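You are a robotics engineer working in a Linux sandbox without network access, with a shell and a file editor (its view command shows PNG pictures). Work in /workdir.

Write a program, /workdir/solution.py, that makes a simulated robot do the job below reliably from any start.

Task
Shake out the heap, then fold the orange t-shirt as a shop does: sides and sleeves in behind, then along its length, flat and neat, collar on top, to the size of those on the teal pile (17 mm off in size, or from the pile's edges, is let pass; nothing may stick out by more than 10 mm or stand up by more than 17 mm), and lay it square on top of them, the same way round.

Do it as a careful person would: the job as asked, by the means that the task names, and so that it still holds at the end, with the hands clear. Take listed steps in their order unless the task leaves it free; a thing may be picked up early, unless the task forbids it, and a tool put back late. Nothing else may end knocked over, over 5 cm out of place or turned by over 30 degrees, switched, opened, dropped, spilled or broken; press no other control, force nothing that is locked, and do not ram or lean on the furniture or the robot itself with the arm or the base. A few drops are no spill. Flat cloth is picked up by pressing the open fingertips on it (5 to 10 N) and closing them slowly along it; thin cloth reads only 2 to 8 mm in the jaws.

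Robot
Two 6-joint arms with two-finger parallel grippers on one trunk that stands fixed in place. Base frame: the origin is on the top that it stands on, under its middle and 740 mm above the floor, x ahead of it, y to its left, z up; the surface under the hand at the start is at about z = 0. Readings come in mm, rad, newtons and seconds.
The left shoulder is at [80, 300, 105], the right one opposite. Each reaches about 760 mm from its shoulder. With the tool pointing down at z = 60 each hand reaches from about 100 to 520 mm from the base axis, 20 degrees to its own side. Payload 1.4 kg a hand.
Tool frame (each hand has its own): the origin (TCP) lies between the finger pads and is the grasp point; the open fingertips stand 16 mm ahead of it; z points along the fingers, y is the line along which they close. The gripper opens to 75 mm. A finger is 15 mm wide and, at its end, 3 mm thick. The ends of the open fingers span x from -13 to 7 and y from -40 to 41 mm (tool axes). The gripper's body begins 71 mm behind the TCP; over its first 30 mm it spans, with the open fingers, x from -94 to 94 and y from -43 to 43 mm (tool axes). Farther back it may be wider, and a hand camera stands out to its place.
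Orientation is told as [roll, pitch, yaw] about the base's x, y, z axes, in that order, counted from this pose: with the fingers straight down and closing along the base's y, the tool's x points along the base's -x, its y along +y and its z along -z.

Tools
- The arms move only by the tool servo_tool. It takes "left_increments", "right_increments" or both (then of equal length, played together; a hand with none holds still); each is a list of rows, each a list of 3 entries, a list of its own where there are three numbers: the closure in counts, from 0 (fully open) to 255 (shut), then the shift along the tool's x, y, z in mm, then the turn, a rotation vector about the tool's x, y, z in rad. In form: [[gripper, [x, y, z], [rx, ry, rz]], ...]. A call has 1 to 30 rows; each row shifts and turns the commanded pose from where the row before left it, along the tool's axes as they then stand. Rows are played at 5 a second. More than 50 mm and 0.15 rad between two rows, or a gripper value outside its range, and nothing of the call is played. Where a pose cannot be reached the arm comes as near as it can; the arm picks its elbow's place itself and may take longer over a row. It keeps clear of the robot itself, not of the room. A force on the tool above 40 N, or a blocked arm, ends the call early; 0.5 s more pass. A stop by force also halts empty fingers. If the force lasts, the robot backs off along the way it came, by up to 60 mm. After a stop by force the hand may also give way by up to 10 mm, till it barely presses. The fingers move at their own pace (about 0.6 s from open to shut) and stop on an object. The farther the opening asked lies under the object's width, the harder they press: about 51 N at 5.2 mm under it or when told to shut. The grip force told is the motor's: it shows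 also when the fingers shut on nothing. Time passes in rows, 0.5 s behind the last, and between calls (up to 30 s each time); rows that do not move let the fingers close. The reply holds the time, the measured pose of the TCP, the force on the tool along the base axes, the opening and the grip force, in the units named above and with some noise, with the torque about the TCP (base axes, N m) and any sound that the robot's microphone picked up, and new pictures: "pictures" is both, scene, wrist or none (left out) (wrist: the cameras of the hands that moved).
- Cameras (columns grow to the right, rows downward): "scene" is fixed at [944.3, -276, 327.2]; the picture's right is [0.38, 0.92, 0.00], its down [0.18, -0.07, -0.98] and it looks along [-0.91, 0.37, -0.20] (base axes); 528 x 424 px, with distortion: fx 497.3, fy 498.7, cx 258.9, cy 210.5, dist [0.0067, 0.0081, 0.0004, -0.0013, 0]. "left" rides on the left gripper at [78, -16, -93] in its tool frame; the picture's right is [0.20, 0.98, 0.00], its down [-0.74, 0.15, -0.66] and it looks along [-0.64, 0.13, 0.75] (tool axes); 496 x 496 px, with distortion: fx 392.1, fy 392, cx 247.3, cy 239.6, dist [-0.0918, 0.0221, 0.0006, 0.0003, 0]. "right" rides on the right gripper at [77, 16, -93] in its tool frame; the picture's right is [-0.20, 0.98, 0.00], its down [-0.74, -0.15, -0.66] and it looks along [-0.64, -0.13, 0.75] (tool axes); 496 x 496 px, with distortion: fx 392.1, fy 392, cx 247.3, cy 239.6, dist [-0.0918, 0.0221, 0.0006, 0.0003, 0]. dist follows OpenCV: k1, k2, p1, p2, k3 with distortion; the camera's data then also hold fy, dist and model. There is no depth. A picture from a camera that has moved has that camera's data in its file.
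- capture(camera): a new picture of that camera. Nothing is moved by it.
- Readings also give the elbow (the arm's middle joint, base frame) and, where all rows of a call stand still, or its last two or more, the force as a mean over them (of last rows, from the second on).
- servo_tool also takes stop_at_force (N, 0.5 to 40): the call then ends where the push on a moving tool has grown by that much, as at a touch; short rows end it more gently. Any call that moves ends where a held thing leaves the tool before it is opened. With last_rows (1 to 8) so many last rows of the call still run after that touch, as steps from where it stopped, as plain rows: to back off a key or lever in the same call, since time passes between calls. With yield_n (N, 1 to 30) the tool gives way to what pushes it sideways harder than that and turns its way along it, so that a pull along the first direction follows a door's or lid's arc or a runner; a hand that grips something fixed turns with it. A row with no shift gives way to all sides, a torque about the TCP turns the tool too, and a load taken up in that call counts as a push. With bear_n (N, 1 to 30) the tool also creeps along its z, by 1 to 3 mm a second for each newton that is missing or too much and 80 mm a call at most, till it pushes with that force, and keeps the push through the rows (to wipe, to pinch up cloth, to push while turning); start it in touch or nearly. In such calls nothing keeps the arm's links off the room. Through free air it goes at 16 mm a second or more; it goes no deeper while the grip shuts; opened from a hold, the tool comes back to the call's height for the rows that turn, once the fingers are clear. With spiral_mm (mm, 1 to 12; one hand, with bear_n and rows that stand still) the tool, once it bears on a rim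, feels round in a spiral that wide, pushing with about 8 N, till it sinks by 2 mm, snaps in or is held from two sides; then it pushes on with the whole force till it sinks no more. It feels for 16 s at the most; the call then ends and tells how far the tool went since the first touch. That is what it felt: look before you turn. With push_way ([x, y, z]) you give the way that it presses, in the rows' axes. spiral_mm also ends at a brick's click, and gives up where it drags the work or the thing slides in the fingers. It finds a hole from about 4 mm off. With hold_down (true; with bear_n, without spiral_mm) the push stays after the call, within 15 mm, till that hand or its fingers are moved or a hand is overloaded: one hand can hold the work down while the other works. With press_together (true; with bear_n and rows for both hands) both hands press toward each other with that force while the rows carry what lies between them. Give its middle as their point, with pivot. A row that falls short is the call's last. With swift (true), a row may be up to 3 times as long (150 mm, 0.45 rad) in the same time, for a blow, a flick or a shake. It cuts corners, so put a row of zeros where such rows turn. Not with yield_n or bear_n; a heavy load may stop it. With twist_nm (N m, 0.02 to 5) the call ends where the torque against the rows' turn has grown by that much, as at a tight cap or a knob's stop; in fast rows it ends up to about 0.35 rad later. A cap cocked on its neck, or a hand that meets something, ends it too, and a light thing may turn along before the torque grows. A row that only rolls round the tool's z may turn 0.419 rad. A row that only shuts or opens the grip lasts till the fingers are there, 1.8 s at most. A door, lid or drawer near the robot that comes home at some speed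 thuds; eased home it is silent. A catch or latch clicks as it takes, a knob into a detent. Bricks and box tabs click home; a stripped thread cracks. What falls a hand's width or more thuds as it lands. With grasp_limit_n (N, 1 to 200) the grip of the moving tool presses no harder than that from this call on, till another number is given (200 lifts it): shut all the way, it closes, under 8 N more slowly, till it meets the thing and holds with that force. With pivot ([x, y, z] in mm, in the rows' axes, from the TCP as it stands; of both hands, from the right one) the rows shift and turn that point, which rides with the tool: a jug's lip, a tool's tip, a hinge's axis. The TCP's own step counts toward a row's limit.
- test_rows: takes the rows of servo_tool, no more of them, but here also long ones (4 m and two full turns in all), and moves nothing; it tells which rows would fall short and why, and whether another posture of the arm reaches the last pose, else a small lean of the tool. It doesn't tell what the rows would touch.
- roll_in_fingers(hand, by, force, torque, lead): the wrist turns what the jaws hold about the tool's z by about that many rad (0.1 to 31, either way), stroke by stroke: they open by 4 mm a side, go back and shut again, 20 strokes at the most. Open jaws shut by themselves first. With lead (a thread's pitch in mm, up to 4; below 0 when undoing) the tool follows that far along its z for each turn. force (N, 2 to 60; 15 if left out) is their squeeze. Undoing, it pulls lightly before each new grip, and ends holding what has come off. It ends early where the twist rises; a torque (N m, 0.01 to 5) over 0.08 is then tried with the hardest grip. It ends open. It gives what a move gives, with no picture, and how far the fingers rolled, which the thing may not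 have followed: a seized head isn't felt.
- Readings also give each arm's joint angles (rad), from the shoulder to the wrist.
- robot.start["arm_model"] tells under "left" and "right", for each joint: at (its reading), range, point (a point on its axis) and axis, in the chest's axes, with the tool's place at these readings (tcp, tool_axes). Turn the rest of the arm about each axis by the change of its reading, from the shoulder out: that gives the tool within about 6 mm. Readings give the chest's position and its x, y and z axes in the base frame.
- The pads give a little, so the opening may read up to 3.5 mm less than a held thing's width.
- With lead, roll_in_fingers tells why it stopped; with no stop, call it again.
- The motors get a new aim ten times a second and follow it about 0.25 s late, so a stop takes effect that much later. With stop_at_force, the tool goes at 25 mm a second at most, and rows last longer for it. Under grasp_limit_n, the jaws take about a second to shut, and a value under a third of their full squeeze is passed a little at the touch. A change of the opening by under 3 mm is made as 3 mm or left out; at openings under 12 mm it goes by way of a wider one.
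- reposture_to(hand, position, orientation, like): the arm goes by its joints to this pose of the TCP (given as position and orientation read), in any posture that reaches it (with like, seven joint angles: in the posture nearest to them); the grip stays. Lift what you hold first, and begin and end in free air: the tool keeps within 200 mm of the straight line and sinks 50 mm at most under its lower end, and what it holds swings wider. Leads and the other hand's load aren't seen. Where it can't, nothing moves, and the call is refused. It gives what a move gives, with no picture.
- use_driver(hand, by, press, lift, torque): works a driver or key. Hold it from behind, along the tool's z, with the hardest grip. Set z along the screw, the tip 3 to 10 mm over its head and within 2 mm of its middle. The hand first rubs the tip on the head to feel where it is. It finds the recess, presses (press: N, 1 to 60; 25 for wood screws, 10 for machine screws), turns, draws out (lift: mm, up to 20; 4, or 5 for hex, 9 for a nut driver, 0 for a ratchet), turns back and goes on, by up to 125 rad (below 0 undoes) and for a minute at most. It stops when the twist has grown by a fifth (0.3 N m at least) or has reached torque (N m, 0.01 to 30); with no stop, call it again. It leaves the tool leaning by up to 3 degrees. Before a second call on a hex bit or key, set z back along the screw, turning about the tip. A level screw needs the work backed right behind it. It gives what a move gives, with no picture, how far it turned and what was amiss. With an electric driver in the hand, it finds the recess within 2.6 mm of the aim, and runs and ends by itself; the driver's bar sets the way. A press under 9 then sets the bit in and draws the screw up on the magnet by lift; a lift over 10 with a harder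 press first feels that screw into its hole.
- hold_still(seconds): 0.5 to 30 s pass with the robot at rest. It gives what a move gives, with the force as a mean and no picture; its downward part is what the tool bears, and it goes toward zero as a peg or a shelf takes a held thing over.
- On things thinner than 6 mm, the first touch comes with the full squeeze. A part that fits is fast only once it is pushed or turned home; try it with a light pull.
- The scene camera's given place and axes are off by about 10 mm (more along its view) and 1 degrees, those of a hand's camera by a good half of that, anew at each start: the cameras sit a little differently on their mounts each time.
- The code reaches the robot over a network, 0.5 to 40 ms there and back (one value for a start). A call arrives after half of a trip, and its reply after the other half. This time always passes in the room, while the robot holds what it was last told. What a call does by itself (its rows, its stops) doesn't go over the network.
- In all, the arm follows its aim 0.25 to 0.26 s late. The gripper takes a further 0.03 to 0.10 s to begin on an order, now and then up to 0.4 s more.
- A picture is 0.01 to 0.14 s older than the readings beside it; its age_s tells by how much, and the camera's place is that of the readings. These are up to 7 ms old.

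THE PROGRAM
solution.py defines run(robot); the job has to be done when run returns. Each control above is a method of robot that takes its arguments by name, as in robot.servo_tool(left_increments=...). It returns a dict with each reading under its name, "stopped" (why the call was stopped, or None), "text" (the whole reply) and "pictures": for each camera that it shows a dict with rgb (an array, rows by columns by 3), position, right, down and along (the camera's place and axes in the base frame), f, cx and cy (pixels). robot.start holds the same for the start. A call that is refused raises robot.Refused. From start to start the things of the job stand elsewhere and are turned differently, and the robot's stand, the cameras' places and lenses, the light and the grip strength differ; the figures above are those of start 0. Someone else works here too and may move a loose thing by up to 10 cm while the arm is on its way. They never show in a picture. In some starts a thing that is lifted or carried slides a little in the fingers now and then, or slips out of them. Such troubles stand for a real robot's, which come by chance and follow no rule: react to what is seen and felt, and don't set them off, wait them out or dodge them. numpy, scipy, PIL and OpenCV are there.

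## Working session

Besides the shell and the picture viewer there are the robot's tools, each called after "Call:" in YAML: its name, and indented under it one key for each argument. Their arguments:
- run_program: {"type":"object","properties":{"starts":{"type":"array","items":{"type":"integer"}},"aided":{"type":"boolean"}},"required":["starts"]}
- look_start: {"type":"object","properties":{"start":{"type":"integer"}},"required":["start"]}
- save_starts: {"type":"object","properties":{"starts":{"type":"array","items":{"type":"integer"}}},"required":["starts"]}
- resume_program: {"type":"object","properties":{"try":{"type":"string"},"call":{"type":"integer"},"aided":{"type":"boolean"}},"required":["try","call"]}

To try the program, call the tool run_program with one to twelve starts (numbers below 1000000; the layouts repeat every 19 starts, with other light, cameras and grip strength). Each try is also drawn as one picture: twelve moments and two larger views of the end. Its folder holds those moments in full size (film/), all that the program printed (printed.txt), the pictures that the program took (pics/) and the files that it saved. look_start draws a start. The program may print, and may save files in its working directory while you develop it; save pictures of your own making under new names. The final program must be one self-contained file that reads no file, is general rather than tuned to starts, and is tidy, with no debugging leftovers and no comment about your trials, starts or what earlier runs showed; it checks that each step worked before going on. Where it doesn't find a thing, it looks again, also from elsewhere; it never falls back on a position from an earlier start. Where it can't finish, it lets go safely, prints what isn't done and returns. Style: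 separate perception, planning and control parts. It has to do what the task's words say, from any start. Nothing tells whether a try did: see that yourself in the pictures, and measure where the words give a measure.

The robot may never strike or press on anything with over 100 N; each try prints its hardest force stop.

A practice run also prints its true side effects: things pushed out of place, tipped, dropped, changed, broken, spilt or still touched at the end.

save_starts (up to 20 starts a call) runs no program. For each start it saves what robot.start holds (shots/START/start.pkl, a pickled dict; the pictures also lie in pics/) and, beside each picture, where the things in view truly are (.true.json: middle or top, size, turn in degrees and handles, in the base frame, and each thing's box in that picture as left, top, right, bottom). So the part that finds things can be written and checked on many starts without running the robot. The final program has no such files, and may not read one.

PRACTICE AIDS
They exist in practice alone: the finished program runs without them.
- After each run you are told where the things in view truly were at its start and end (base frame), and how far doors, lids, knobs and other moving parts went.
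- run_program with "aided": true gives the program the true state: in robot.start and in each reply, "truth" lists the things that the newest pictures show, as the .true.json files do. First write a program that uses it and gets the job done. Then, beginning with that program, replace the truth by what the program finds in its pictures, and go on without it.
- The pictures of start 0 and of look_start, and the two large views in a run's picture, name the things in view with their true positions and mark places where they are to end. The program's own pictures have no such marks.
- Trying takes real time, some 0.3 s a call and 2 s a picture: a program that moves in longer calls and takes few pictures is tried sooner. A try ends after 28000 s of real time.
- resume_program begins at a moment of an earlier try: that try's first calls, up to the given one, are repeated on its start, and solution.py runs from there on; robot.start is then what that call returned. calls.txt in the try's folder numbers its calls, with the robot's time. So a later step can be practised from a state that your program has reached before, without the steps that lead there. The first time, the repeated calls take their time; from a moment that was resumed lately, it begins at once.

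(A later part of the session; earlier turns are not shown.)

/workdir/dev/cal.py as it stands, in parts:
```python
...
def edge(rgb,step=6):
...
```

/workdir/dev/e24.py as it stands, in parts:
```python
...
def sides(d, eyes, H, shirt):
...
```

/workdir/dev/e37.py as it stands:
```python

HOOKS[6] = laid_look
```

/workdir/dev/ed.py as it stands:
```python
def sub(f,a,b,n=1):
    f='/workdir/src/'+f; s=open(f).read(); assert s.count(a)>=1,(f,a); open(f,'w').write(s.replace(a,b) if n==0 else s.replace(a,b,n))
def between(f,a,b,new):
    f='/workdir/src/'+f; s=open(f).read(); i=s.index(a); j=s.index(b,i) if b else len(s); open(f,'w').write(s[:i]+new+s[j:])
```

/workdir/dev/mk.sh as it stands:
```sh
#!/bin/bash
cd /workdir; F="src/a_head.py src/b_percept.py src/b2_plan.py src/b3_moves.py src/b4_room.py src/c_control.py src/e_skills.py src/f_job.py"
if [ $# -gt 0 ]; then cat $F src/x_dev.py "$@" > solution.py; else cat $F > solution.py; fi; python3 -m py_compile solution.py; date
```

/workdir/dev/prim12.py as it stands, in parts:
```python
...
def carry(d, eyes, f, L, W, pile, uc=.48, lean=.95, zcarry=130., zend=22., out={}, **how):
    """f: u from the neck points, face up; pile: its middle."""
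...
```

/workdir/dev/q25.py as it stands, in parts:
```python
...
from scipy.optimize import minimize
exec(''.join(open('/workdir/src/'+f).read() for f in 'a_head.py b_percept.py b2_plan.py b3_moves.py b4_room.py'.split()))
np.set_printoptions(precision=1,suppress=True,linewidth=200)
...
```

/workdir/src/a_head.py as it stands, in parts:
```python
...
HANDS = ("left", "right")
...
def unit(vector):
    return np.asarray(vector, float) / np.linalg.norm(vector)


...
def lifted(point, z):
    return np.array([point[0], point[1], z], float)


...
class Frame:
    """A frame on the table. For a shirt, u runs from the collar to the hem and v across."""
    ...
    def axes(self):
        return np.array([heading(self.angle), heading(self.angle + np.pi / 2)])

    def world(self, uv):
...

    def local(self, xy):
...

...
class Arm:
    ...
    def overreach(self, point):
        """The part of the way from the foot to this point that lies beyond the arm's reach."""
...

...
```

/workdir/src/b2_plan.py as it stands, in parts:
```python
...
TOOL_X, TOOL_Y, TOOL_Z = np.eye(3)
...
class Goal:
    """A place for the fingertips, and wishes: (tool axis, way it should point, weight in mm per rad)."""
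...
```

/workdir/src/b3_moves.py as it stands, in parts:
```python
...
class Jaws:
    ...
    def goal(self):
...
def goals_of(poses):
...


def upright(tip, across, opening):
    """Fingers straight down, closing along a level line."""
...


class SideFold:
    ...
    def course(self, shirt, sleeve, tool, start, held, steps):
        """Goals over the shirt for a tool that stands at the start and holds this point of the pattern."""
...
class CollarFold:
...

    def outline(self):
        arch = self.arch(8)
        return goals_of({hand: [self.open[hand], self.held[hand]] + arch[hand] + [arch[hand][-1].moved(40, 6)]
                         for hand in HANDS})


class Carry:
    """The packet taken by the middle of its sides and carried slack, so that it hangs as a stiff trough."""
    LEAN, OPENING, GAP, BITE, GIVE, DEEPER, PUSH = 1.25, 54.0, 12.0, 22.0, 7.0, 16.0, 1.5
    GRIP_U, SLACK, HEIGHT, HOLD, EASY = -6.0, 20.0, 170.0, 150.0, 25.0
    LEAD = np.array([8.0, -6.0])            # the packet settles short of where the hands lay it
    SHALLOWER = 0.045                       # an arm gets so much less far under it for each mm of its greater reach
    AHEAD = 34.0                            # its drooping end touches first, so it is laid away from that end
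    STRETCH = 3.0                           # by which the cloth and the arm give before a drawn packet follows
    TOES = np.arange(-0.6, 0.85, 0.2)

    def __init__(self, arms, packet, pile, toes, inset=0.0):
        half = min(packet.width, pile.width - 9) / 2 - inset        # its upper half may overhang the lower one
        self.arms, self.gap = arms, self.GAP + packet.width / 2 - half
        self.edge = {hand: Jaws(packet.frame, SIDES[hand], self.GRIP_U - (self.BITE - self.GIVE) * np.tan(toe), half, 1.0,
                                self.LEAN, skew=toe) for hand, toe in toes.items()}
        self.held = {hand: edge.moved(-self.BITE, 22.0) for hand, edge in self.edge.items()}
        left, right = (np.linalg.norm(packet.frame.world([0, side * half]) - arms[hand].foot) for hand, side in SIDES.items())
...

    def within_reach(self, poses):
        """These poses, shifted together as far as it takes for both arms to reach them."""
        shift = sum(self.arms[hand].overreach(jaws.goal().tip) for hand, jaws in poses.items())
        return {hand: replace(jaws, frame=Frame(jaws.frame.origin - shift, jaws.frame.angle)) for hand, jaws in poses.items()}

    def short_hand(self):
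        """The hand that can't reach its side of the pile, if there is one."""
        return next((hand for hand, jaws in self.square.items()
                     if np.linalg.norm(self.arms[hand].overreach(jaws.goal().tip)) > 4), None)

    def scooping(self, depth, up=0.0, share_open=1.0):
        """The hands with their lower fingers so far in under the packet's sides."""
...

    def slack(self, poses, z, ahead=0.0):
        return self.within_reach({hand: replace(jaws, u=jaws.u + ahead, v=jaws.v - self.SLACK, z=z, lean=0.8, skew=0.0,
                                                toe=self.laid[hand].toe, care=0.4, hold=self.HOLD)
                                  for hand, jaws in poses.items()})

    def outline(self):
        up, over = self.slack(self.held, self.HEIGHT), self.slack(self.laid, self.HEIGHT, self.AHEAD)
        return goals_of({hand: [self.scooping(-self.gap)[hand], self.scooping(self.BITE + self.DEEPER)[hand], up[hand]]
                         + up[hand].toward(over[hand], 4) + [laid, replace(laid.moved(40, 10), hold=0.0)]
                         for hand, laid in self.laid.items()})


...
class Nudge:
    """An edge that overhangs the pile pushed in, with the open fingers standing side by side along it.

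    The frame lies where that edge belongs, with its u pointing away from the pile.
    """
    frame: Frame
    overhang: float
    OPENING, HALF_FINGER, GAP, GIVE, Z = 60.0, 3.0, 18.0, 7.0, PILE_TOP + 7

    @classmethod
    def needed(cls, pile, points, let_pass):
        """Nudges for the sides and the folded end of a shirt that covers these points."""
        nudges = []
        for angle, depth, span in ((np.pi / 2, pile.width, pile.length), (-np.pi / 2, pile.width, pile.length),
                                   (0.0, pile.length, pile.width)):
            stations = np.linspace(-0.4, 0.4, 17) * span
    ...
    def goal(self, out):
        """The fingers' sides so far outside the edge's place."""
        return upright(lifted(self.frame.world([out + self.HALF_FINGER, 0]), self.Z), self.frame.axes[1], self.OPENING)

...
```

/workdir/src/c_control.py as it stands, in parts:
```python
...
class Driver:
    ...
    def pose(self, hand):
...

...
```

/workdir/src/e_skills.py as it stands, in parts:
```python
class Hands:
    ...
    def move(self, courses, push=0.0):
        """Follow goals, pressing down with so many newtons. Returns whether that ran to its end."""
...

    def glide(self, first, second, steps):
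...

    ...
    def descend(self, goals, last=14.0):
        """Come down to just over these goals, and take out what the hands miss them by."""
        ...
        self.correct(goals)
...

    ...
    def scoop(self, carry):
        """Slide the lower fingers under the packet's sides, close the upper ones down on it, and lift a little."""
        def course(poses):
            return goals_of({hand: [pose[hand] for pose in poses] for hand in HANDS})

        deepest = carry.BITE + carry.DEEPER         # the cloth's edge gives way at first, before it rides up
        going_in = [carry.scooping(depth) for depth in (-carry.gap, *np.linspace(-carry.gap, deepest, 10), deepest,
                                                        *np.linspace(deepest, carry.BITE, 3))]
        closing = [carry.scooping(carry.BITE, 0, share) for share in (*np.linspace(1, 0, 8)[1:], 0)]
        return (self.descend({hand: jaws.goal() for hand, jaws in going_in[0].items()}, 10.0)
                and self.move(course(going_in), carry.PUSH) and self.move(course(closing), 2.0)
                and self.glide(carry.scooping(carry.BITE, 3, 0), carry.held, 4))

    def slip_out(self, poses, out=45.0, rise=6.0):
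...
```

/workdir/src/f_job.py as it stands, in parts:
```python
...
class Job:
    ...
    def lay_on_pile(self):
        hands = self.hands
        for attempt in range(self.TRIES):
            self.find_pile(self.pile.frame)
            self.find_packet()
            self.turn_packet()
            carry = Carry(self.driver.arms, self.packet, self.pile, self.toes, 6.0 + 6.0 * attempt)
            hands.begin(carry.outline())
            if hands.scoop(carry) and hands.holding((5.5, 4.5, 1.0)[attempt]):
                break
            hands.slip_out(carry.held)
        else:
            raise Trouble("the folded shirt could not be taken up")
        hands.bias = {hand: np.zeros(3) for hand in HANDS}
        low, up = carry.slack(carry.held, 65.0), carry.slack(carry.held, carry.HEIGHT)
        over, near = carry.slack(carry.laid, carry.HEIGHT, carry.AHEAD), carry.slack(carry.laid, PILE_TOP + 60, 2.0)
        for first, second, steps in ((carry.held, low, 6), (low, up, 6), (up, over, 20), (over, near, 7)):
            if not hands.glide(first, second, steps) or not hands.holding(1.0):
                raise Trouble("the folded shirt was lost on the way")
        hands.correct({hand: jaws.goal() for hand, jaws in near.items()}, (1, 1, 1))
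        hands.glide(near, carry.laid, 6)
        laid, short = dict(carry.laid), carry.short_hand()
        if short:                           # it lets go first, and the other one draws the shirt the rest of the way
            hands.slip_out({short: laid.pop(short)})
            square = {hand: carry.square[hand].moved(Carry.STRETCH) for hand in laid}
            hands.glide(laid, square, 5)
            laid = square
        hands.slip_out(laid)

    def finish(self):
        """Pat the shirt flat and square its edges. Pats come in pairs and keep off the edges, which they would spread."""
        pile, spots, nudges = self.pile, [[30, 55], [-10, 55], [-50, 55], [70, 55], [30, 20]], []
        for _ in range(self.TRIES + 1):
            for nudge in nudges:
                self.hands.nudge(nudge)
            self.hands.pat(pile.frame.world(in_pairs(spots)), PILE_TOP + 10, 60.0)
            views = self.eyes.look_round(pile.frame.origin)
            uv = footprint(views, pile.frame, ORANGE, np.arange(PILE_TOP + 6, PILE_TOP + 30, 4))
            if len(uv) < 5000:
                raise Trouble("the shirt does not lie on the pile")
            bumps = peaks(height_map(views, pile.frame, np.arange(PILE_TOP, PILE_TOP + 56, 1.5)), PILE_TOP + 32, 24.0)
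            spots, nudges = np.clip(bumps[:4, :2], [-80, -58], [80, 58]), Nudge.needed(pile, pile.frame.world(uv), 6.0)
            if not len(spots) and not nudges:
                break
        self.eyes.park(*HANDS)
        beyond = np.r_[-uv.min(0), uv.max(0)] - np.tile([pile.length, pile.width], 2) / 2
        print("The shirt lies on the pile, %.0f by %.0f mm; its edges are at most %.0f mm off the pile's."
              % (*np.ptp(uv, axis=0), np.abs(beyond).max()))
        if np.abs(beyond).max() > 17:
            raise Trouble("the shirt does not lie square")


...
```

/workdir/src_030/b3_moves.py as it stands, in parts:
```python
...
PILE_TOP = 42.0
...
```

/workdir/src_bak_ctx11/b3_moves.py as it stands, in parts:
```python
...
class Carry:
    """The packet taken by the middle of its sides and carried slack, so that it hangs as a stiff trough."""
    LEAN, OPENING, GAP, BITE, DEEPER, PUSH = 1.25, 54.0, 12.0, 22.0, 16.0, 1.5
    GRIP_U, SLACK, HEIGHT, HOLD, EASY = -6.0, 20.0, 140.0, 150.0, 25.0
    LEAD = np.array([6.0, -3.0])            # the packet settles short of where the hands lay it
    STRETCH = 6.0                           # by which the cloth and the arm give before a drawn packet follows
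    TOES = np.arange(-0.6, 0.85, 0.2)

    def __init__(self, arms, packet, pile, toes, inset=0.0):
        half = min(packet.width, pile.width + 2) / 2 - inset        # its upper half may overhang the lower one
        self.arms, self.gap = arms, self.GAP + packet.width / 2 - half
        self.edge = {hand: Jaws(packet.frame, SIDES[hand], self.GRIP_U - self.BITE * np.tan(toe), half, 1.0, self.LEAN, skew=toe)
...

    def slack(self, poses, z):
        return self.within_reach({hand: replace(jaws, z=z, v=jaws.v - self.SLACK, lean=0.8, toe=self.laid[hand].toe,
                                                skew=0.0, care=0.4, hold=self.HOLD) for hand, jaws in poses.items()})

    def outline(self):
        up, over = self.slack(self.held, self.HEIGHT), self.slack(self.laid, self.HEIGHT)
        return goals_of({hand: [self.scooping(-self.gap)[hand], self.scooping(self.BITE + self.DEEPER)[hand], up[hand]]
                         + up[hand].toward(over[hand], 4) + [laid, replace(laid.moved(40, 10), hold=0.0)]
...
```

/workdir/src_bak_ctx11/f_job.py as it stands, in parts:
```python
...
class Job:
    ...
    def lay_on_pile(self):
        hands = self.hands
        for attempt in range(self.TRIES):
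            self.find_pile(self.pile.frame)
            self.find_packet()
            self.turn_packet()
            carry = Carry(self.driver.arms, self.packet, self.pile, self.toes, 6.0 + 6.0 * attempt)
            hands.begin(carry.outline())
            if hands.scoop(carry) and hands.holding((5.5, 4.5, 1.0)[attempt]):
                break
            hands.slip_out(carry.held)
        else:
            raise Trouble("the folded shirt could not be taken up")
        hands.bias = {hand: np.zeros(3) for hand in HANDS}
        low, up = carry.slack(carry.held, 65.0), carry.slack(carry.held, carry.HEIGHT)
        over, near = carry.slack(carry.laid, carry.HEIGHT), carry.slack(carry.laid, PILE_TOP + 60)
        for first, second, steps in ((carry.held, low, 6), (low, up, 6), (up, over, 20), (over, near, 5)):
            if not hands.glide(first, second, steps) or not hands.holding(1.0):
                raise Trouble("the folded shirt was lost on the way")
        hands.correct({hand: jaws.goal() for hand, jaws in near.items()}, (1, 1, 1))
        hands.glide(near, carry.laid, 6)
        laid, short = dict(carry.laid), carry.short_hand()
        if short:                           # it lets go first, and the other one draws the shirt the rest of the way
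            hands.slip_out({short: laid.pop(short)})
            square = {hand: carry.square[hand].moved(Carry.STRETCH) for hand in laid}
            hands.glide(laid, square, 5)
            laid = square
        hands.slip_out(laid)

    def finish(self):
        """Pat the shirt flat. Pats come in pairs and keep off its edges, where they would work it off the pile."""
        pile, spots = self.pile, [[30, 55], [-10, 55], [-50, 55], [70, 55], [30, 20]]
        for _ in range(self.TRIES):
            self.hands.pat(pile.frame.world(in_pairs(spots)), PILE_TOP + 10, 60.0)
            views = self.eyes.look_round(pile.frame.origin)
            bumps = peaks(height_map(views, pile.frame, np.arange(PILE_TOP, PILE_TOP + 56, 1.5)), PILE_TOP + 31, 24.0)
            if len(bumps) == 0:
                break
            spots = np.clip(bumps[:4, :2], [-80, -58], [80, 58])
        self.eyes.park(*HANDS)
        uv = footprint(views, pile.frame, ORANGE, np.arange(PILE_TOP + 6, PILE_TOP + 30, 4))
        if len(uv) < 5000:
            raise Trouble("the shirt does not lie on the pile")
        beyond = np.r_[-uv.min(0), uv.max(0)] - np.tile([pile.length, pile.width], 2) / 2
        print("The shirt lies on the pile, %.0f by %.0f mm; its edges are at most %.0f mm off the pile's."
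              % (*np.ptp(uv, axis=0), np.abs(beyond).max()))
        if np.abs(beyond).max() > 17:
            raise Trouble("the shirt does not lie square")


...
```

```bash
cd /workdir && cat src/b_percept.py
```

```text
# ---------------------------------------------------------------- perception

# Half of the garment's pattern in its own frame, from the hem's corner to the back of the neck.
PATTERN = np.array([[434.5, 166.5], [168, 166.5], [186, 204], [97, 261], [84, 252],
                    [33, 162], [-5, 67.5], [-16.5, 54.5], [-5.5, 33]])
FOLDED_HALF = np.vstack([[[434.5, 87], [3, 87]], PATTERN[-3:]])
CLOTH_Z, PILE_TOP = 3.0, 42.0
PILE_RIM = 14.0, 11.0       # what the rounded edges add to the length and width of the pile's top
SEEN_TIPS = np.array([[3.5, -40.5, 18.0], [3.5, 40.5, 18.0]])    # the open tips' corners, tool axes
HIDDEN, TABLE, ORANGE, TEAL = range(4)


def shirt_outline(folded=()):
    """The shirt's outline with these of its sides (1 toward +v, -1 toward -v) folded in."""
    plus, minus = (FOLDED_HALF if side in folded else PATTERN for side in (1, -1))
    return np.vstack([plus, [[0, 0]], minus[::-1] * [1, -1]])


OUTLINE = shirt_outline()


def grown(mask, pixels):
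    return cv2.dilate(mask.astype(np.uint8), np.ones((2 * pixels + 1,) * 2, np.uint8)) > 0


def cleaned(mask, pixels):
    return cv2.morphologyEx(mask.astype(np.uint8), cv2.MORPH_OPEN, np.ones((pixels, pixels), np.uint8)) > 0


def largest_patch(mask):
    """The largest patch of a mask, its holes filled."""
    contours, _ = cv2.findContours(np.uint8(cleaned(mask, 3)), cv2.RETR_EXTERNAL, cv2.CHAIN_APPROX_NONE)
    patch = np.zeros(mask.shape, np.uint8)
    if contours:
        cv2.drawContours(patch, [max(contours, key=cv2.contourArea)], -1, 1, -1)
    return patch > 0


def classify(rgb):
    """Label each pixel by its colour; the robot's dark parts hide what lies behind them."""
    image = cv2.GaussianBlur(rgb.astype(np.float32), (0, 0), 0.8)
    red, green, blue = np.moveaxis(image, 2, 0)
    total = image.sum(2) + 15
    orange = cleaned(((red - blue) / total > 0.24) & (red > 55), 3)
    teal = cleaned((np.minimum(green, blue + 6) - red) / total > 0.12, 3)
    dark = cleaned((image.max(2) < 75) & ~orange & ~teal, 5)
    labels = np.full(red.shape, TABLE, np.uint8)
    labels[dark] = HIDDEN
    labels[teal] = TEAL
    labels[orange] = ORANGE
    return labels


class View:
    """One picture, and the way between its pixels and the room."""

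    def __init__(self, picture, arm=None, q=None):
        self.rgb, self.arm = picture["rgb"], arm
        self.lens = np.array([[picture["f"], 0, picture["cx"]], [0, picture["fy"], picture["cy"]], [0, 0, 1]])
        self.distortion = np.array(picture["dist"], float)
        axes = np.c_[picture["right"], picture["down"], picture["along"]]
        self.given = np.array(picture["position"], float), Rotation.from_matrix(axes).as_matrix()
        self.posture = arm.posture(q) if arm else None
        self.labels = classify(self.rgb)

    def on_mount(self, errors):
        place, axes = self.given
        return place + axes @ errors[6:9], axes @ turn(errors[9:12])

    def camera(self, errors=None):
        """The camera's place and axes, with the arm's errors taken out."""
        if self.arm is None:
            return self.given
        errors = self.arm.errors if errors is None else errors
        rotation, shift = self.arm.correction(self.posture, errors)
        place, axes = self.on_mount(errors)
        return rotation @ place + shift, rotation @ axes

    def rays(self, pixels):
        flat = cv2.undistortPoints(np.float64(pixels).reshape(-1, 1, 2), self.lens, self.distortion)
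        return np.c_[flat.reshape(-1, 2), np.ones(len(pixels))]

    def ground(self, pixels, z):
        place, axes = self.camera()
        rays = self.rays(pixels) @ axes.T
        return place[:2] + rays[:, :2] * (z - place[2]) / np.minimum(rays[:, 2:], -0.02)

    def pixels(self, points):
        """Where points of the room show; those out of the lens's field fall far outside."""
        place, axes = self.camera()
        local = (points - place) @ axes
        flat = local[..., :2] / np.maximum(local[..., 2:], 1.0)
        square = np.minimum((flat * flat).sum(-1, keepdims=True), 1.5)
        flat = flat * (1 + self.distortion[0] * square + self.distortion[1] * square * square)
        flat[local[..., 2] < 1] = -9
        return np.float32(np.clip(flat, -9, 9) * self.lens[[0, 1], [0, 1]] + self.lens[:2, 2])

    def sample(self, image, points, smooth=False):
        return cv2.remap(image, self.pixels(points), None, cv2.INTER_LINEAR if smooth else cv2.INTER_NEAREST)

    def hide_links(self, joints, radius=60.0):
        """Blank what a chain of links may cover, but for cloth that plainly shows there."""
        place, axes = self.camera()
        points = np.vstack([np.linspace(a, b, 12) for a, b in zip(joints, joints[1:])])
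        cover = np.zeros_like(self.labels)
        for pixel, depth in zip(self.pixels(points), (points - place) @ axes[:, 2]):
            if depth > 40:
                cv2.circle(cover, (int(pixel[0]), int(pixel[1])), int(self.lens[0, 0] * radius / depth), 1, -1)
        self.labels[(cover > 0) & (self.labels == TABLE)] = HIDDEN

    def outline(self, label, step=4, beside=(TABLE,)):
        """Pixels on the edge of a thing, where only the given things lie beside it."""
        unsure = grown(~np.isin(self.labels, (label, *beside)), 6)
        unsure[:3] = unsure[-3:] = unsure[:, :3] = unsure[:, -3:] = True
        contours, _ = cv2.findContours(np.uint8(self.labels == label), cv2.RETR_EXTERNAL, cv2.CHAIN_APPROX_NONE)
        pixels = np.vstack([np.zeros((0, 2), int)] + [c[::step, 0] for c in contours if cv2.contourArea(c) > 600])
        return pixels[~unsure[pixels[:, 1], pixels[:, 0]]]


def find_fingers(views):
    """The open gripper's mask in a hand's pictures: it is dark in all of them. Also its two tips."""
    bright = np.percentile([cv2.GaussianBlur(v.rgb, (0, 0), 1).max(2) for v in views], 85, axis=0)
    count, parts, stats, _ = cv2.connectedComponentsWithStats(np.uint8(bright < 0.6 * np.median(bright[:130])))
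    low = stats[:, cv2.CC_STAT_TOP] + stats[:, cv2.CC_STAT_HEIGHT] > 0.85 * len(bright)
    mask = np.isin(parts, [k for k in range(1, count) if low[k] and stats[k, cv2.CC_STAT_AREA] > 3000])
    tips = []
    for first, last in ((60, 250), (280, 440)):
        rows, columns = np.nonzero(mask[:, first:last])
        if len(rows) == 0:
            return mask, None
        tips.append([first + columns[rows <= rows.min() + 3].mean(), rows.min()])
    return mask, np.array(tips)


class TopView:
    """The table seen from above, put together from several views for a plane at height z."""

    def __init__(self, views, frame, u_range, v_range, z, cell=2.0):
        self.frame, self.cell = frame, cell
        self.u, self.v = np.arange(*u_range, cell), np.arange(*v_range, cell)
        self.uv = np.stack(np.meshgrid(self.u, self.v, indexing="ij"), -1)
        points = np.dstack([frame.world(self.uv), np.full(self.uv.shape[:2], z)])
        votes = np.zeros((4, *self.uv.shape[:2]))
        colour = np.zeros(points.shape)
        for view in views:
            labels = view.sample(view.labels, points)
            ray = points - view.camera()[0]
            weight = (labels != HIDDEN) * (ray[..., 2] ** 2 / (ray * ray).sum(2)) ** 8
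            colour += weight[..., None] * view.sample(view.rgb, points, smooth=True)
            for label in (TABLE, ORANGE, TEAL):
                votes[label] += weight * (labels == label)
        self.labels = votes.argmax(0)
        self.rgb = np.uint8(colour / np.maximum(votes.sum(0), 1e-30)[..., None])

    def blob(self, label):
        return largest_patch(self.labels == label)


def footprint(views, frame, label, heights, reach=(200, 180), cell=1.5):
    """The points of the frame that a thing covers: at one of these heights, no view sees past it there."""
    uv = np.stack(np.meshgrid(*(np.arange(-half, half, cell) for half in reach), indexing="ij"), -1)
    covered = np.zeros(uv.shape[:2], bool)
    for z in heights:
        points = np.dstack([frame.world(uv), np.full(covered.shape, z)])
        labels = np.array([view.sample(view.labels, points) for view in views])
        covered |= (labels == label).any(0) & ((labels == label) | (labels == HIDDEN)).all(0)
    return uv[largest_patch(covered)]


def height_map(views, frame, heights, reach=(125, 105), cell=1.5):
    """Points on the orange cloth's top, as (u, v, z): at each, the height at which the views' grain agrees best."""
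    def blurred(image, pixels):
        return cv2.GaussianBlur(image, (0, 0), pixels)

    uv = np.stack(np.meshgrid(*(np.arange(-half, half, cell) for half in reach), indexing="ij"), -1)
    masks, grains, scores = [np.float32(view.labels == ORANGE) for view in views], [], []
    for view, mask in zip(views, masks):
        shade = np.log(view.rgb[..., :2].sum(2, dtype=np.float32) + 10) * mask
        fine, coarse = (blurred(shade, pixels) / (blurred(mask, pixels) + 1e-6) for pixels in (0.9, 5))
        grains.append(fine - coarse)
    for z in heights:
        points = np.dstack([frame.world(uv), np.full(uv.shape[:2], z)])
        samples = [(view.sample(grain, points, smooth=True), view.sample(mask, points))
                   for view, grain, mask in zip(views, grains, masks)]
        score, weight = 0.0, 0.3
        for (first, in_first), (second, in_second) in itertools.combinations(samples, 2):
            both, joint, one, two = (blurred(in_first * in_second * image, 7 / cell)
                                     for image in (1, first * second, first * first, second * second))
            score, weight = score + both * joint / np.sqrt(one * two + 1e-12), weight + both
        scores.append(score / weight)
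    top = cv2.medianBlur(np.float32(heights[np.argmax(scores, 0)]), 5) * (np.max(scores, 0) > 0.35)
    top = cv2.morphologyEx(top, cv2.MORPH_OPEN, np.ones((11, 11), np.uint8))
    return np.dstack([uv, top])[top > 0]


def peaks(points, lowest, apart):
    """The highest of the points, each so far from those before it, down to this height."""
    found = []
    while len(points) and points[:, 2].max() > lowest:
        found.append(points[points[:, 2].argmax()])
        points = points[np.linalg.norm(points[:, :2] - found[-1][:2], axis=1) > apart]
    return np.reshape(found, (-1, 3))


def whole_table(views, z):
    return TopView(views, Frame(np.zeros(2), 0.0), (-50, 900), (-850, 850), z, cell=5.0)


def match_outline(top, outline, angles):
    """The frame in which an outline best covers the orange; the share of the orange that agrees, and of the outline."""
    blob = top.blob(ORANGE)
    if blob.sum() * top.cell ** 2 < 10000:
        return None, 0.0, 0.0
    score = np.float32(blob) - np.float32((top.labels != HIDDEN) & ~blob)
    half = int(330 / top.cell)
    score = np.pad(score, half)
    middle, best = (outline.min(0) + outline.max(0)) / 2, (-np.inf, None, 0)
    for angle in angles:
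        shape, turned = np.zeros((2 * half + 1,) * 2, np.float32), Frame(np.zeros(2), angle)
        corners = turned.world(outline - middle) / top.cell + half
        cv2.fillPoly(shape, [np.int32(np.round(corners[:, ::-1]))], 1.0)
        _, value, _, (column, row) = cv2.minMaxLoc(cv2.matchTemplate(score, shape, cv2.TM_CCORR))
        if value > best[0]:
            best = value, Frame(top.frame.world(top.uv[row, column]) - turned.world(middle), angle), shape.sum()
    return best[1], best[0] / blob.sum(), best[0] / best[2]


def slopes(function, values, indices=None):
    """Jacobian by small steps."""
    base = function(values)
    result = np.zeros((len(base), len(values)))
    for k in range(len(values)) if indices is None else indices:
        result[:, k] = (function(values + 1e-5 * (np.arange(len(values)) == k)) - base) / 1e-5
    return base, result


def calibrate(arms, views, tips, shirt):
    """Fit both arms' errors and the shirt's frame so that all views show the flat shirt's pattern.

    The fingertips in the pictures tie each camera to its hand, and the hands are true at their
    start pose. In each view the joints may stand a little off, by their play.
    Returns the shirt's frame and the median misfit in mm.
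    """
    edges = [(hand, view, view.outline(ORANGE)) for hand in HANDS for view in views if view.arm is arms[hand]]
    edges = [(hand, view, view.rays(pixels)) for hand, view, pixels in edges if len(pixels) > 10]
    size, plays = len(Arm.SPREAD), slice(2 * len(Arm.SPREAD), -3)
    span = {hand: slice(k * size, (k + 1) * size) for k, hand in enumerate(HANDS)}
    spread = np.r_[Arm.SPREAD, Arm.SPREAD, np.zeros(6 * len(edges)), 100, 100, 1]
    state = usual = np.r_[Arm.USUAL, Arm.USUAL, np.zeros(6 * len(edges)), shirt.origin, shirt.angle]
    misfit = [np.array([np.inf])]
    for round_ in range(14 if edges else 0):
        play = state[plays].reshape(-1, 6)
        spread[plays] = np.repeat(np.sqrt(Arm.PLAY ** 2 + 0.5 * (play ** 2).mean(1)), 6)
        normal, gradient = np.diag(spread ** -2.0), (state - usual) / spread ** 2
        shirt, misfit = Frame(state[-3:-1], state[-1]), []

        def add(hand, residual, by_errors, weight=1.0, by_shirt=0.0, view_number=None):
            jacobian = np.zeros((len(residual), len(state)))
            jacobian[:, span[hand]], jacobian[:, -3:] = by_errors, by_shirt
            if view_number is not None:
                jacobian[:, plays][:, 6 * view_number:][:, :6] = by_errors[:, :6]
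            normal[:] += (jacobian.T * weight) @ jacobian
            gradient[:] += jacobian.T @ (weight * residual)

        for number, (hand, view, rays) in enumerate(edges):
            errors = state[span[hand]] + np.r_[play[number], np.zeros(size - 6)]
            place, axes = view.camera(errors)

            def twist(other_errors):
                moved, turned = view.camera(other_errors)
                return np.r_[(turned @ axes.T)[[2, 0, 1], [1, 2, 0]], moved]

            rays = rays @ axes.T
            depth = (CLOTH_Z - place[2]) / np.minimum(rays[:, 2], -0.05)
            reach = rays * depth[:, None]
            uv = shirt.local(reach + place)
            residual, outward, distance = nearest_edge(uv, OUTLINE)
            across = outward @ shirt.axes
            pull = np.c_[across, -(across * rays[:, :2]).sum(1) / np.minimum(rays[:, 2], -0.05)]
            noise = np.hypot(0.7, depth / view.lens[0, 0] * np.linalg.norm(pull, axis=1))
            weight = min(1, 25 / len(rays)) / (noise ** 2 + (distance / max(1.5, 20 * 0.6 ** round_)) ** 2)
            add(hand, residual, np.c_[cross(reach, pull), pull] @ slopes(twist, errors)[1], weight,
                np.c_[-across, outward[:, 0] * uv[:, 1] - outward[:, 1] * uv[:, 0]], number)
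            misfit.append(distance)
        for hand, arm in arms.items():
            view = next(v for v in views if v.arm is arm)
            tcp, tool, _, _ = arm.chain(view.posture[0])

            def tip_misfit(errors):
                place, axes = view.on_mount(errors)
                local = (SEEN_TIPS @ tool.T + tcp - place) @ axes
                return (local / local[:, 2:] - view.rays(tips[hand]))[:, :2].ravel() * view.lens[0, 0] / 2

            def start_misfit(errors):
                rotation, shift = arm.correction(arm.posture(arm.home), errors)
                return (rotation @ arm.tcp + shift - arm.tcp) / 2

            add(hand, *slopes(start_misfit, state[span[hand]]))
            if tips[hand] is not None:
                add(hand, *slopes(tip_misfit, state[span[hand]], range(6, 12)))
        state = state - np.linalg.solve(normal, gradient)
    for hand in HANDS:
        arms[hand].errors = state[span[hand]]
    return Frame(state[-3:-1], state[-1]), float(np.median(np.concatenate(misfit)))


def find_part(views, frame, anchor, radius, search, swing, z=CLOTH_Z, cell=2.0):
    """The frame in which the pattern round the anchor fits what shows near there, and the share that agrees."""
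    around = Frame(frame.world(anchor), frame.angle)
    half, wide = int(radius / cell), int(search / cell)
    span = (-(half + wide) * cell, (half + wide + 0.5) * cell)
    top = TopView(views, around, span, span, z, cell)
    seen = np.float32(top.labels == ORANGE) - np.float32(np.isin(top.labels, (TABLE, TEAL)))
    offsets = top.uv[wide:-wide, wide:-wide]
    away = np.linalg.norm(top.uv[half:-half, half:-half], axis=2) / search
    best = -np.inf, frame, 0.0
    for angle in np.linspace(-swing, swing, 2 * int(swing / 0.04) + 1):
        corners = Frame(np.zeros(2), angle).world(OUTLINE - anchor) / cell + half
        inside = np.zeros(offsets.shape[:2], np.uint8)
        cv2.fillPoly(inside, [np.int32(np.round(corners[:, ::-1] * 16))], 1, shift=4)
        depth = cell * (cv2.distanceTransform(inside, cv2.DIST_L2, 3) + cv2.distanceTransform(1 - inside, cv2.DIST_L2, 3))
        shape = np.float32((2.0 * inside - 1) * np.exp(-depth / 12) * (np.linalg.norm(offsets, axis=2) < radius))
        agree = cv2.matchTemplate(seen, shape, cv2.TM_CCORR)
        known = cv2.matchTemplate(np.abs(seen), np.abs(shape), cv2.TM_CCORR)
        score = (agree / np.abs(shape).sum() - 4 * (known - agree) / np.abs(shape).sum()
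                 - 0.04 * away ** 2 - 0.02 * (angle / swing) ** 2)
        row, column = np.unravel_index(score.argmax(), score.shape)
        if score[row, column] > best[0]:
            turned = Frame(np.zeros(2), frame.angle + angle)
            place = around.world(top.uv[row + half, column + half]) - turned.world(anchor)
            best = score[row, column], Frame(place, turned.angle), agree[row, column] / np.abs(shape).sum()
    return best[1:]


def edge_points(views, z, label=ORANGE):
    """Where a thing's outline lies in the room, if it is at height z."""
    outlines = [(view, view.outline(label, 3)) for view in views]
    return np.vstack([np.zeros((0, 2))] + [view.ground(pixels, z) for view, pixels in outlines if len(pixels)])


def refit(views, frame, folded=()):
    """Fit the shirt's frame closely to its outline; the folded sides, which lie less exactly, count little."""
    points, outline = edge_points(views, CLOTH_Z), shirt_outline(folded)
    for scale in (20, 12, 8, 5, 3, 2, 2):
        uv = frame.local(points)
        residual, outward, distance = nearest_edge(uv, outline)
        loose = (np.abs(uv[:, 1]) > 58) & np.isin(np.sign(uv[:, 1]), folded)
        weight = np.where(loose, 0.03 / (1 + (distance / 15) ** 2) ** 2, 1 / (1 + (distance / scale) ** 2) ** 2)
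        slope = np.c_[outward, outward[:, 1] * uv[:, 0] - outward[:, 0] * uv[:, 1]]
        step = np.linalg.solve((slope.T * weight) @ slope + np.diag([1, 1, 1e4]), slope.T @ (weight * residual))
        frame = frame.at(step[:2], step[2])
    return frame


def cloth_points(views, frame, z):
    """The points about a frame that the orange cloth covers, if its edges are at height z."""
    top = TopView(views, frame, (-300, 520), (-300, 300), z)
    return frame.world(top.uv[top.blob(ORANGE)])


def side_edges(points, frame, stations):
    """How far the points reach toward -v and +v at each of these values of u."""
    uv = frame.local(points)
    cuts = [uv[np.abs(uv[:, 0] - u) < 5, 1] for u in stations]
    return np.array([[cut.min(), cut.max()] if len(cut) else [0.0, 0.0] for cut in cuts])


def fit_piece(points, angle):
    """The rectangle, at about this angle, whose sides follow those of the points and whose ends bound them."""
    frame = Frame(points.mean(0), angle)
    for _ in range(3):
        first, last = np.percentile(frame.local(points)[:, 0], [0.1, 99.5])
        stations = first + (last - first) * np.linspace(0.14, 0.88, 15)
        edges = side_edges(points, frame, stations)
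        slope, offset = np.polyfit(stations - (first + last) / 2, edges.mean(1), 1)
        frame = frame.at([(first + last) / 2, offset], np.arctan(slope))
    return Piece(frame, last - first, float(np.median(edges[:, 1] - edges[:, 0])))


def rough_pile(views):
    """Where the teal pile about lies, with its long axis; which end has the collars is left open."""
    top = whole_table(views, PILE_TOP - 10)
    points = np.float32(top.uv[top.blob(TEAL)])
    if len(points) * top.cell ** 2 < 10000:
        return None
    centre, size, degrees = cv2.minAreaRect(points)
    return Frame(np.array(centre), np.radians(degrees + 90 * (size[1] > size[0])))


def fit_pile(views, frame):
    """The pile's top shirt, from views over its corners. Its collar end is hollow between the neck's points."""
    points = frame.world(footprint(views, frame, TEAL, np.arange(PILE_TOP - 14, PILE_TOP, 4)))
    if len(points) < 5000:
        return None
    pile = min((fit_piece(points, frame.angle + angle) for angle in (0, np.pi / 2)), key=lambda piece: piece.width)
    uv = pile.frame.local(points)
    middle, flanks = uv[np.abs(uv[:, 1]) < 20, 0], uv[np.abs(np.abs(uv[:, 1]) - 52) < 12, 0]
    collar_ahead = flanks.max() - middle.max() > middle.min() - flanks.min()
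    frame = Frame(pile.frame.origin, wrap(pile.frame.angle + np.pi * collar_ahead))
    return Piece(frame.at([1.5, 0]), pile.length + PILE_RIM[0], pile.width + PILE_RIM[1])
```

```bash
cd /workdir && rm -rf src_bak_ctx12 && cp -r src src_bak_ctx12 && python3 - <<'EOF'
exec(open('dev/ed.py').read())
f='b3_moves.py'
sub(f,'LEAN, OPENING, GAP, BITE, GIVE, DEEPER, PUSH = 1.25, 54.0, 12.0, 22.0, 7.0, 16.0, 1.5','LEAN, OPENING, GAP, BITE, GIVE, DEEPER, PUSH = 1.25, 54.0, 12.0, 22.0, 3.0, 16.0, 1.5')
sub(f,'-6.0, 20.0, 170.0, 150.0, 25.0','-6.0, 20.0, 140.0, 150.0, 25.0')
sub(f,'np.array([8.0, -6.0])  ','np.array([9.0, -6.0])  ')
sub(f,"    AHEAD = 34.0                            # its drooping end touches first, so it is laid away from that end\n","")
sub(f,"    STRETCH = 3.0                           # by which the cloth and the arm give before a drawn packet follows\n",
"    STRETCH = 3.0                           # by which the cloth and the arm give before a drawn packet follows\n"
"    SWERVE = 0.002                          # rad by which it turns for each mm that one hand draws it\n")
between(f,'    def within_reach(self, poses):','    def short_hand','''    def taken(self, poses):
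        """Aim for the pile by where and how the hands have really come to hold the packet's sides."""
        for hand, (tip, tool) in poses.items():
            frame = self.edge[hand].frame
            across, _, along = lifted(frame.axes[0], 0) @ tool
            toe = np.arctan2(along, abs(across))
            self.square[hand] = replace(self.square[hand], u=frame.local(tip)[0] - self.GIVE * np.tan(toe), toe=toe)
        self.laid = self.within_reach(self.square)

    def within_reach(self, poses):
        """These poses, shifted together as far as it takes for both arms to reach them."""
        frame = poses[HANDS[0]].frame
        shift = sum(self.arms[hand].overreach(jaws.goal().tip) for hand, jaws in poses.items())
        frame = Frame(frame.origin - shift, frame.angle + self.SWERVE * frame.axes[1] @ shift)
        return {hand: replace(jaws, frame=frame) for hand, jaws in poses.items()}

''')
between(f,'    def slack(self, poses, z, ahead=0.0):','        return goals_of({hand: [self.scooping(-self.gap)','''    def slack(self, poses, z):
        return self.within_reach({hand: replace(jaws, v=jaws.v - self.SLACK, z=z, lean=0.8, toe=self.laid[hand].toe,
                                                skew=0.0, care=0.4, hold=self.HOLD) for hand, jaws in poses.items()})

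    def outline(self):
        up, over = self.slack(self.held, self.HEIGHT), self.slack(self.laid, self.HEIGHT)
''')
sub(f,'OPENING, HALF_FINGER, GAP, GIVE, Z = 60.0, 3.0, 18.0, 7.0, PILE_TOP + 7','OPENING, HALF_FINGER, TAPER, GAP, GIVE, Z = 60.0, 3.0, 0.25, 18.0, 8.0, PILE_TOP + 3')
between(f,'''        """The fingers' sides so far outside''','    def outline(self):\n        return [self.goal(self.overhang','''        """The fingers' sides so far outside the edge's place; they lean so that those sides stand upright."""
        away, along = self.frame.axes
        return Goal(lifted(self.frame.world([out + self.HALF_FINGER, 0]), self.Z),
                    [(TOOL_Y, lifted(along, 0), 150), (TOOL_Z, unit(lifted(-self.TAPER * away, -1)), 30)], self.OPENING)

''')
f='e_skills.py'
sub(f,'''        return (self.descend({hand: jaws.goal() for hand, jaws in going_in[0].items()}, 10.0)
                and self.move(course(going_in), carry.PUSH) and self.move(course(closing), 2.0)
                and self.glide(carry.scooping(carry.BITE, 3, 0), carry.held, 4))
''','''        if not (self.descend({hand: jaws.goal() for hand, jaws in going_in[0].items()}, 10.0)
                and self.move(course(going_in), carry.PUSH) and self.move(course(closing), 2.0)):
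            return False
        carry.taken({hand: self.driver.pose(hand) for hand in HANDS})
        return self.glide(carry.scooping(carry.BITE, 3, 0), carry.held, 4)
''')
f='f_job.py'
sub(f,'carry.slack(carry.laid, carry.HEIGHT, carry.AHEAD), carry.slack(carry.laid, PILE_TOP + 60, 2.0)','carry.slack(carry.laid, carry.HEIGHT), carry.slack(carry.laid, PILE_TOP + 60)')
sub(f,'(over, near, 7)','(over, near, 5)')
sub(f,'''        for _ in range(self.TRIES + 1):
            for nudge in nudges:''','''        for round_ in range(self.TRIES + 1):
            for nudge in nudges:''')
sub(f,'''            spots, nudges = np.clip(bumps[:4, :2], [-80, -58], [80, 58]), Nudge.needed(pile, pile.frame.world(uv), 6.0)
''','''            spots = np.clip(bumps[:4, :2], [-80, -58], [80, 58])
            nudges = Nudge.needed(pile, pile.frame.world(uv), 8.0) if round_ < 2 else []
''')
EOF
cat dev/layouts.py | tail -20; python3 dev/layouts.py; ls cache; ls runs | tail -15
```

```text
import json,glob,numpy as np
L={}
for s in range(19):
    th={}
    for f in glob.glob(f'/workdir/shots/{s}/pics/*.true.json'):
        t=json.load(open(f)); t=t['things'] if isinstance(t,dict) else t
        for x in t: th[(x['name'],round(x['centre'][2]/10))]=x
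    sh=[x for k,x in th.items() if 'orange' in k[0]]; pl=sorted([x for k,x in th.items() if 'teal' in k[0]],key=lambda x:-x['centre'][2])
    L[s]=(sh[0] if sh else None,pl[0] if pl else None)
if __name__=='__main__':
  for s,(sh,p) in L.items():
    o=np.array(sh['own_corners'])[:,:2]; n=np.array(sh['neck'][:2]); d=(o[0]+o[1])/2-n; a=np.degrees(np.arctan2(d[1],d[0]))
    out=f'{s:2d} neck {n} ang {a:5.0f}'
    if p:
        c=np.array(p['centre'][:2]); y=np.radians(p['yaw']-90); e=np.array([np.cos(y),np.sin(y)]); w=np.array([-e[1],e[0]])
        for F in ([60,300],[60,-300]):
            out+=f" | pile {c} {p['yaw']-90:4.0f}" if F[1]>0 else ' | R'
            out+=' collar %3.0f fold %3.0f left %3.0f right %3.0f'%tuple(np.linalg.norm(q-F) for q in (c-114*e,c+114*e,c+94*w,c-94*w))
    print(out)
 0 neck [88. 53.] ang   -12 | pile [335. 462.]  -14 collar 251 fold 408 left 391 right 262 | R collar 807 fold 830 left 904 right 717
 1 neck [ 99. -95.] ang     3 | pile [360. 358.]  -18 collar 213 fold 409 left 361 right 273 | R collar 719 fold 745 left 817 right 630
 2 neck [ 85. -32.] ang     2 | pile [337. 416.]  -14 collar 220 fold 398 left 364 right 255 | R collar 762 fold 790 left 861 right 675
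 3 neck [ 256. -502.] ang    45 | pile [250.  57.]   42 collar 336 fold 321 left 215 right 402 | R collar 300 fold 513 left 445 right 383
 4 neck [ 88. -35.] ang     1 | pile [257. 483.]  -19 collar 238 fold 338 left 355 right 191 | R collar 825 fold 806 left 901 right 714
 5 neck [74.  0.] ang     2 | pile [352. 366.]    2 collar 189 fold 412 left 330 right 297 | R collar 686 fold 783 left 813 right 644
 6 neck [ 94. -74.] ang     0 | pile [396. 424.]   -1 collar 255 fold 466 left 402 right 336 | R collar 759 fold 851 left 885 right 713
 7 neck [73. 37.] ang    -5 | pile [357. 452.]  -11 collar 254 fold 429 left 399 right 285 | R collar 796 fold 837 left 901 right 716
 8 neck [98. 29.] ang    -9 | pile [388. 449.]  -24 collar 297 fold 444 left 435 right 297 | R collar 826 fold 825 left 912 right 724
 9 neck [75. 24.] ang    -4 | pile [272. 439.]   35 collar 140 fold 367 left 268 right 273 | R collar 684 fold 860 left 831 right 713
10 neck [  95. -104.] ang     9 | pile [302. 387.]  -27 collar 197 fold 345 left 332 right 199 | R collar 752 fold 722 left 822 right 635
11 neck [ 98. -86.] ang    -0 | pile [375. 354.]   20 collar 208 fold 432 left 317 right 349 | R collar 649 fold 811 left 794 right 664
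12 neck [92. 14.] ang    -6 | pile [400. 511.]  -17 collar 336 fold 483 left 475 right 335 | R collar 875 fold 898 left 973 right 786
13 neck [102. -46.] ang    -5 | pile [292. 377.]  -12 collar 157 fold 348 left 303 right 213 | R collar 711 fold 738 left 809 right 622
14 neck [ 131. -165.] ang     3 | pile [386. 287.]    8 collar 215 fold 439 left 323 right 355 | R collar 610 fold 746 left 749 right 599
15 neck [ 83. -57.] ang     4 | pile [339. 419.]   32 collar 192 fold 416 left 303 right 331 | R collar 683 fold 865 left 831 right 719
16 neck [ 354. -511.] ang    58 | pile [219.  76.]   60 collar 338 fold 250 left 193 right 362 | R collar 295 fold 522 left 430 right 407
17 neck [79. -3.] ang     1 | pile [344. 417.]  -18 collar 232 fold 401 left 375 right 256 | R collar 772 fold 787 left 865 right 677
18 neck [ 343. -491.] ang    55 | pile [215.  96.]   41 collar 287 fold 273 left 163 right 350 | R collar 329 fold 529 left 476 right 391
0.pkl
1.pkl
10.pkl
11.pkl
12.pkl
14.pkl
15.pkl
16.pkl
18.pkl
19.pkl
21.pkl
22.pkl
23.pkl
24.pkl
3.pkl
31.pkl
35.pkl
37.pkl
4.pkl
43.pkl
48.pkl
49.pkl
52.pkl
54.pkl
55.pkl
56.pkl
59.pkl
6.pkl
60.pkl
62.pkl
63.pkl
64.pkl
67.pkl
68.pkl
69.pkl
7.pkl
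70.pkl
73.pkl
74.pkl
75.pkl
8.pkl
9.pkl
049_start8
050_start22
051_start22
052_start59
052_start60
052_start62
052_start63
052_start64
052_start67
052_start68
052_start69
052_start70
052_start73
052_start74
052_start75
```

```bash
cd /workdir && dev/mk.sh dev/e37.py && python3 -c "
import solution" 2>&1 | tail -3; rm -f log.txt
```

```text
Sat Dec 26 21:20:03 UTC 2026
```

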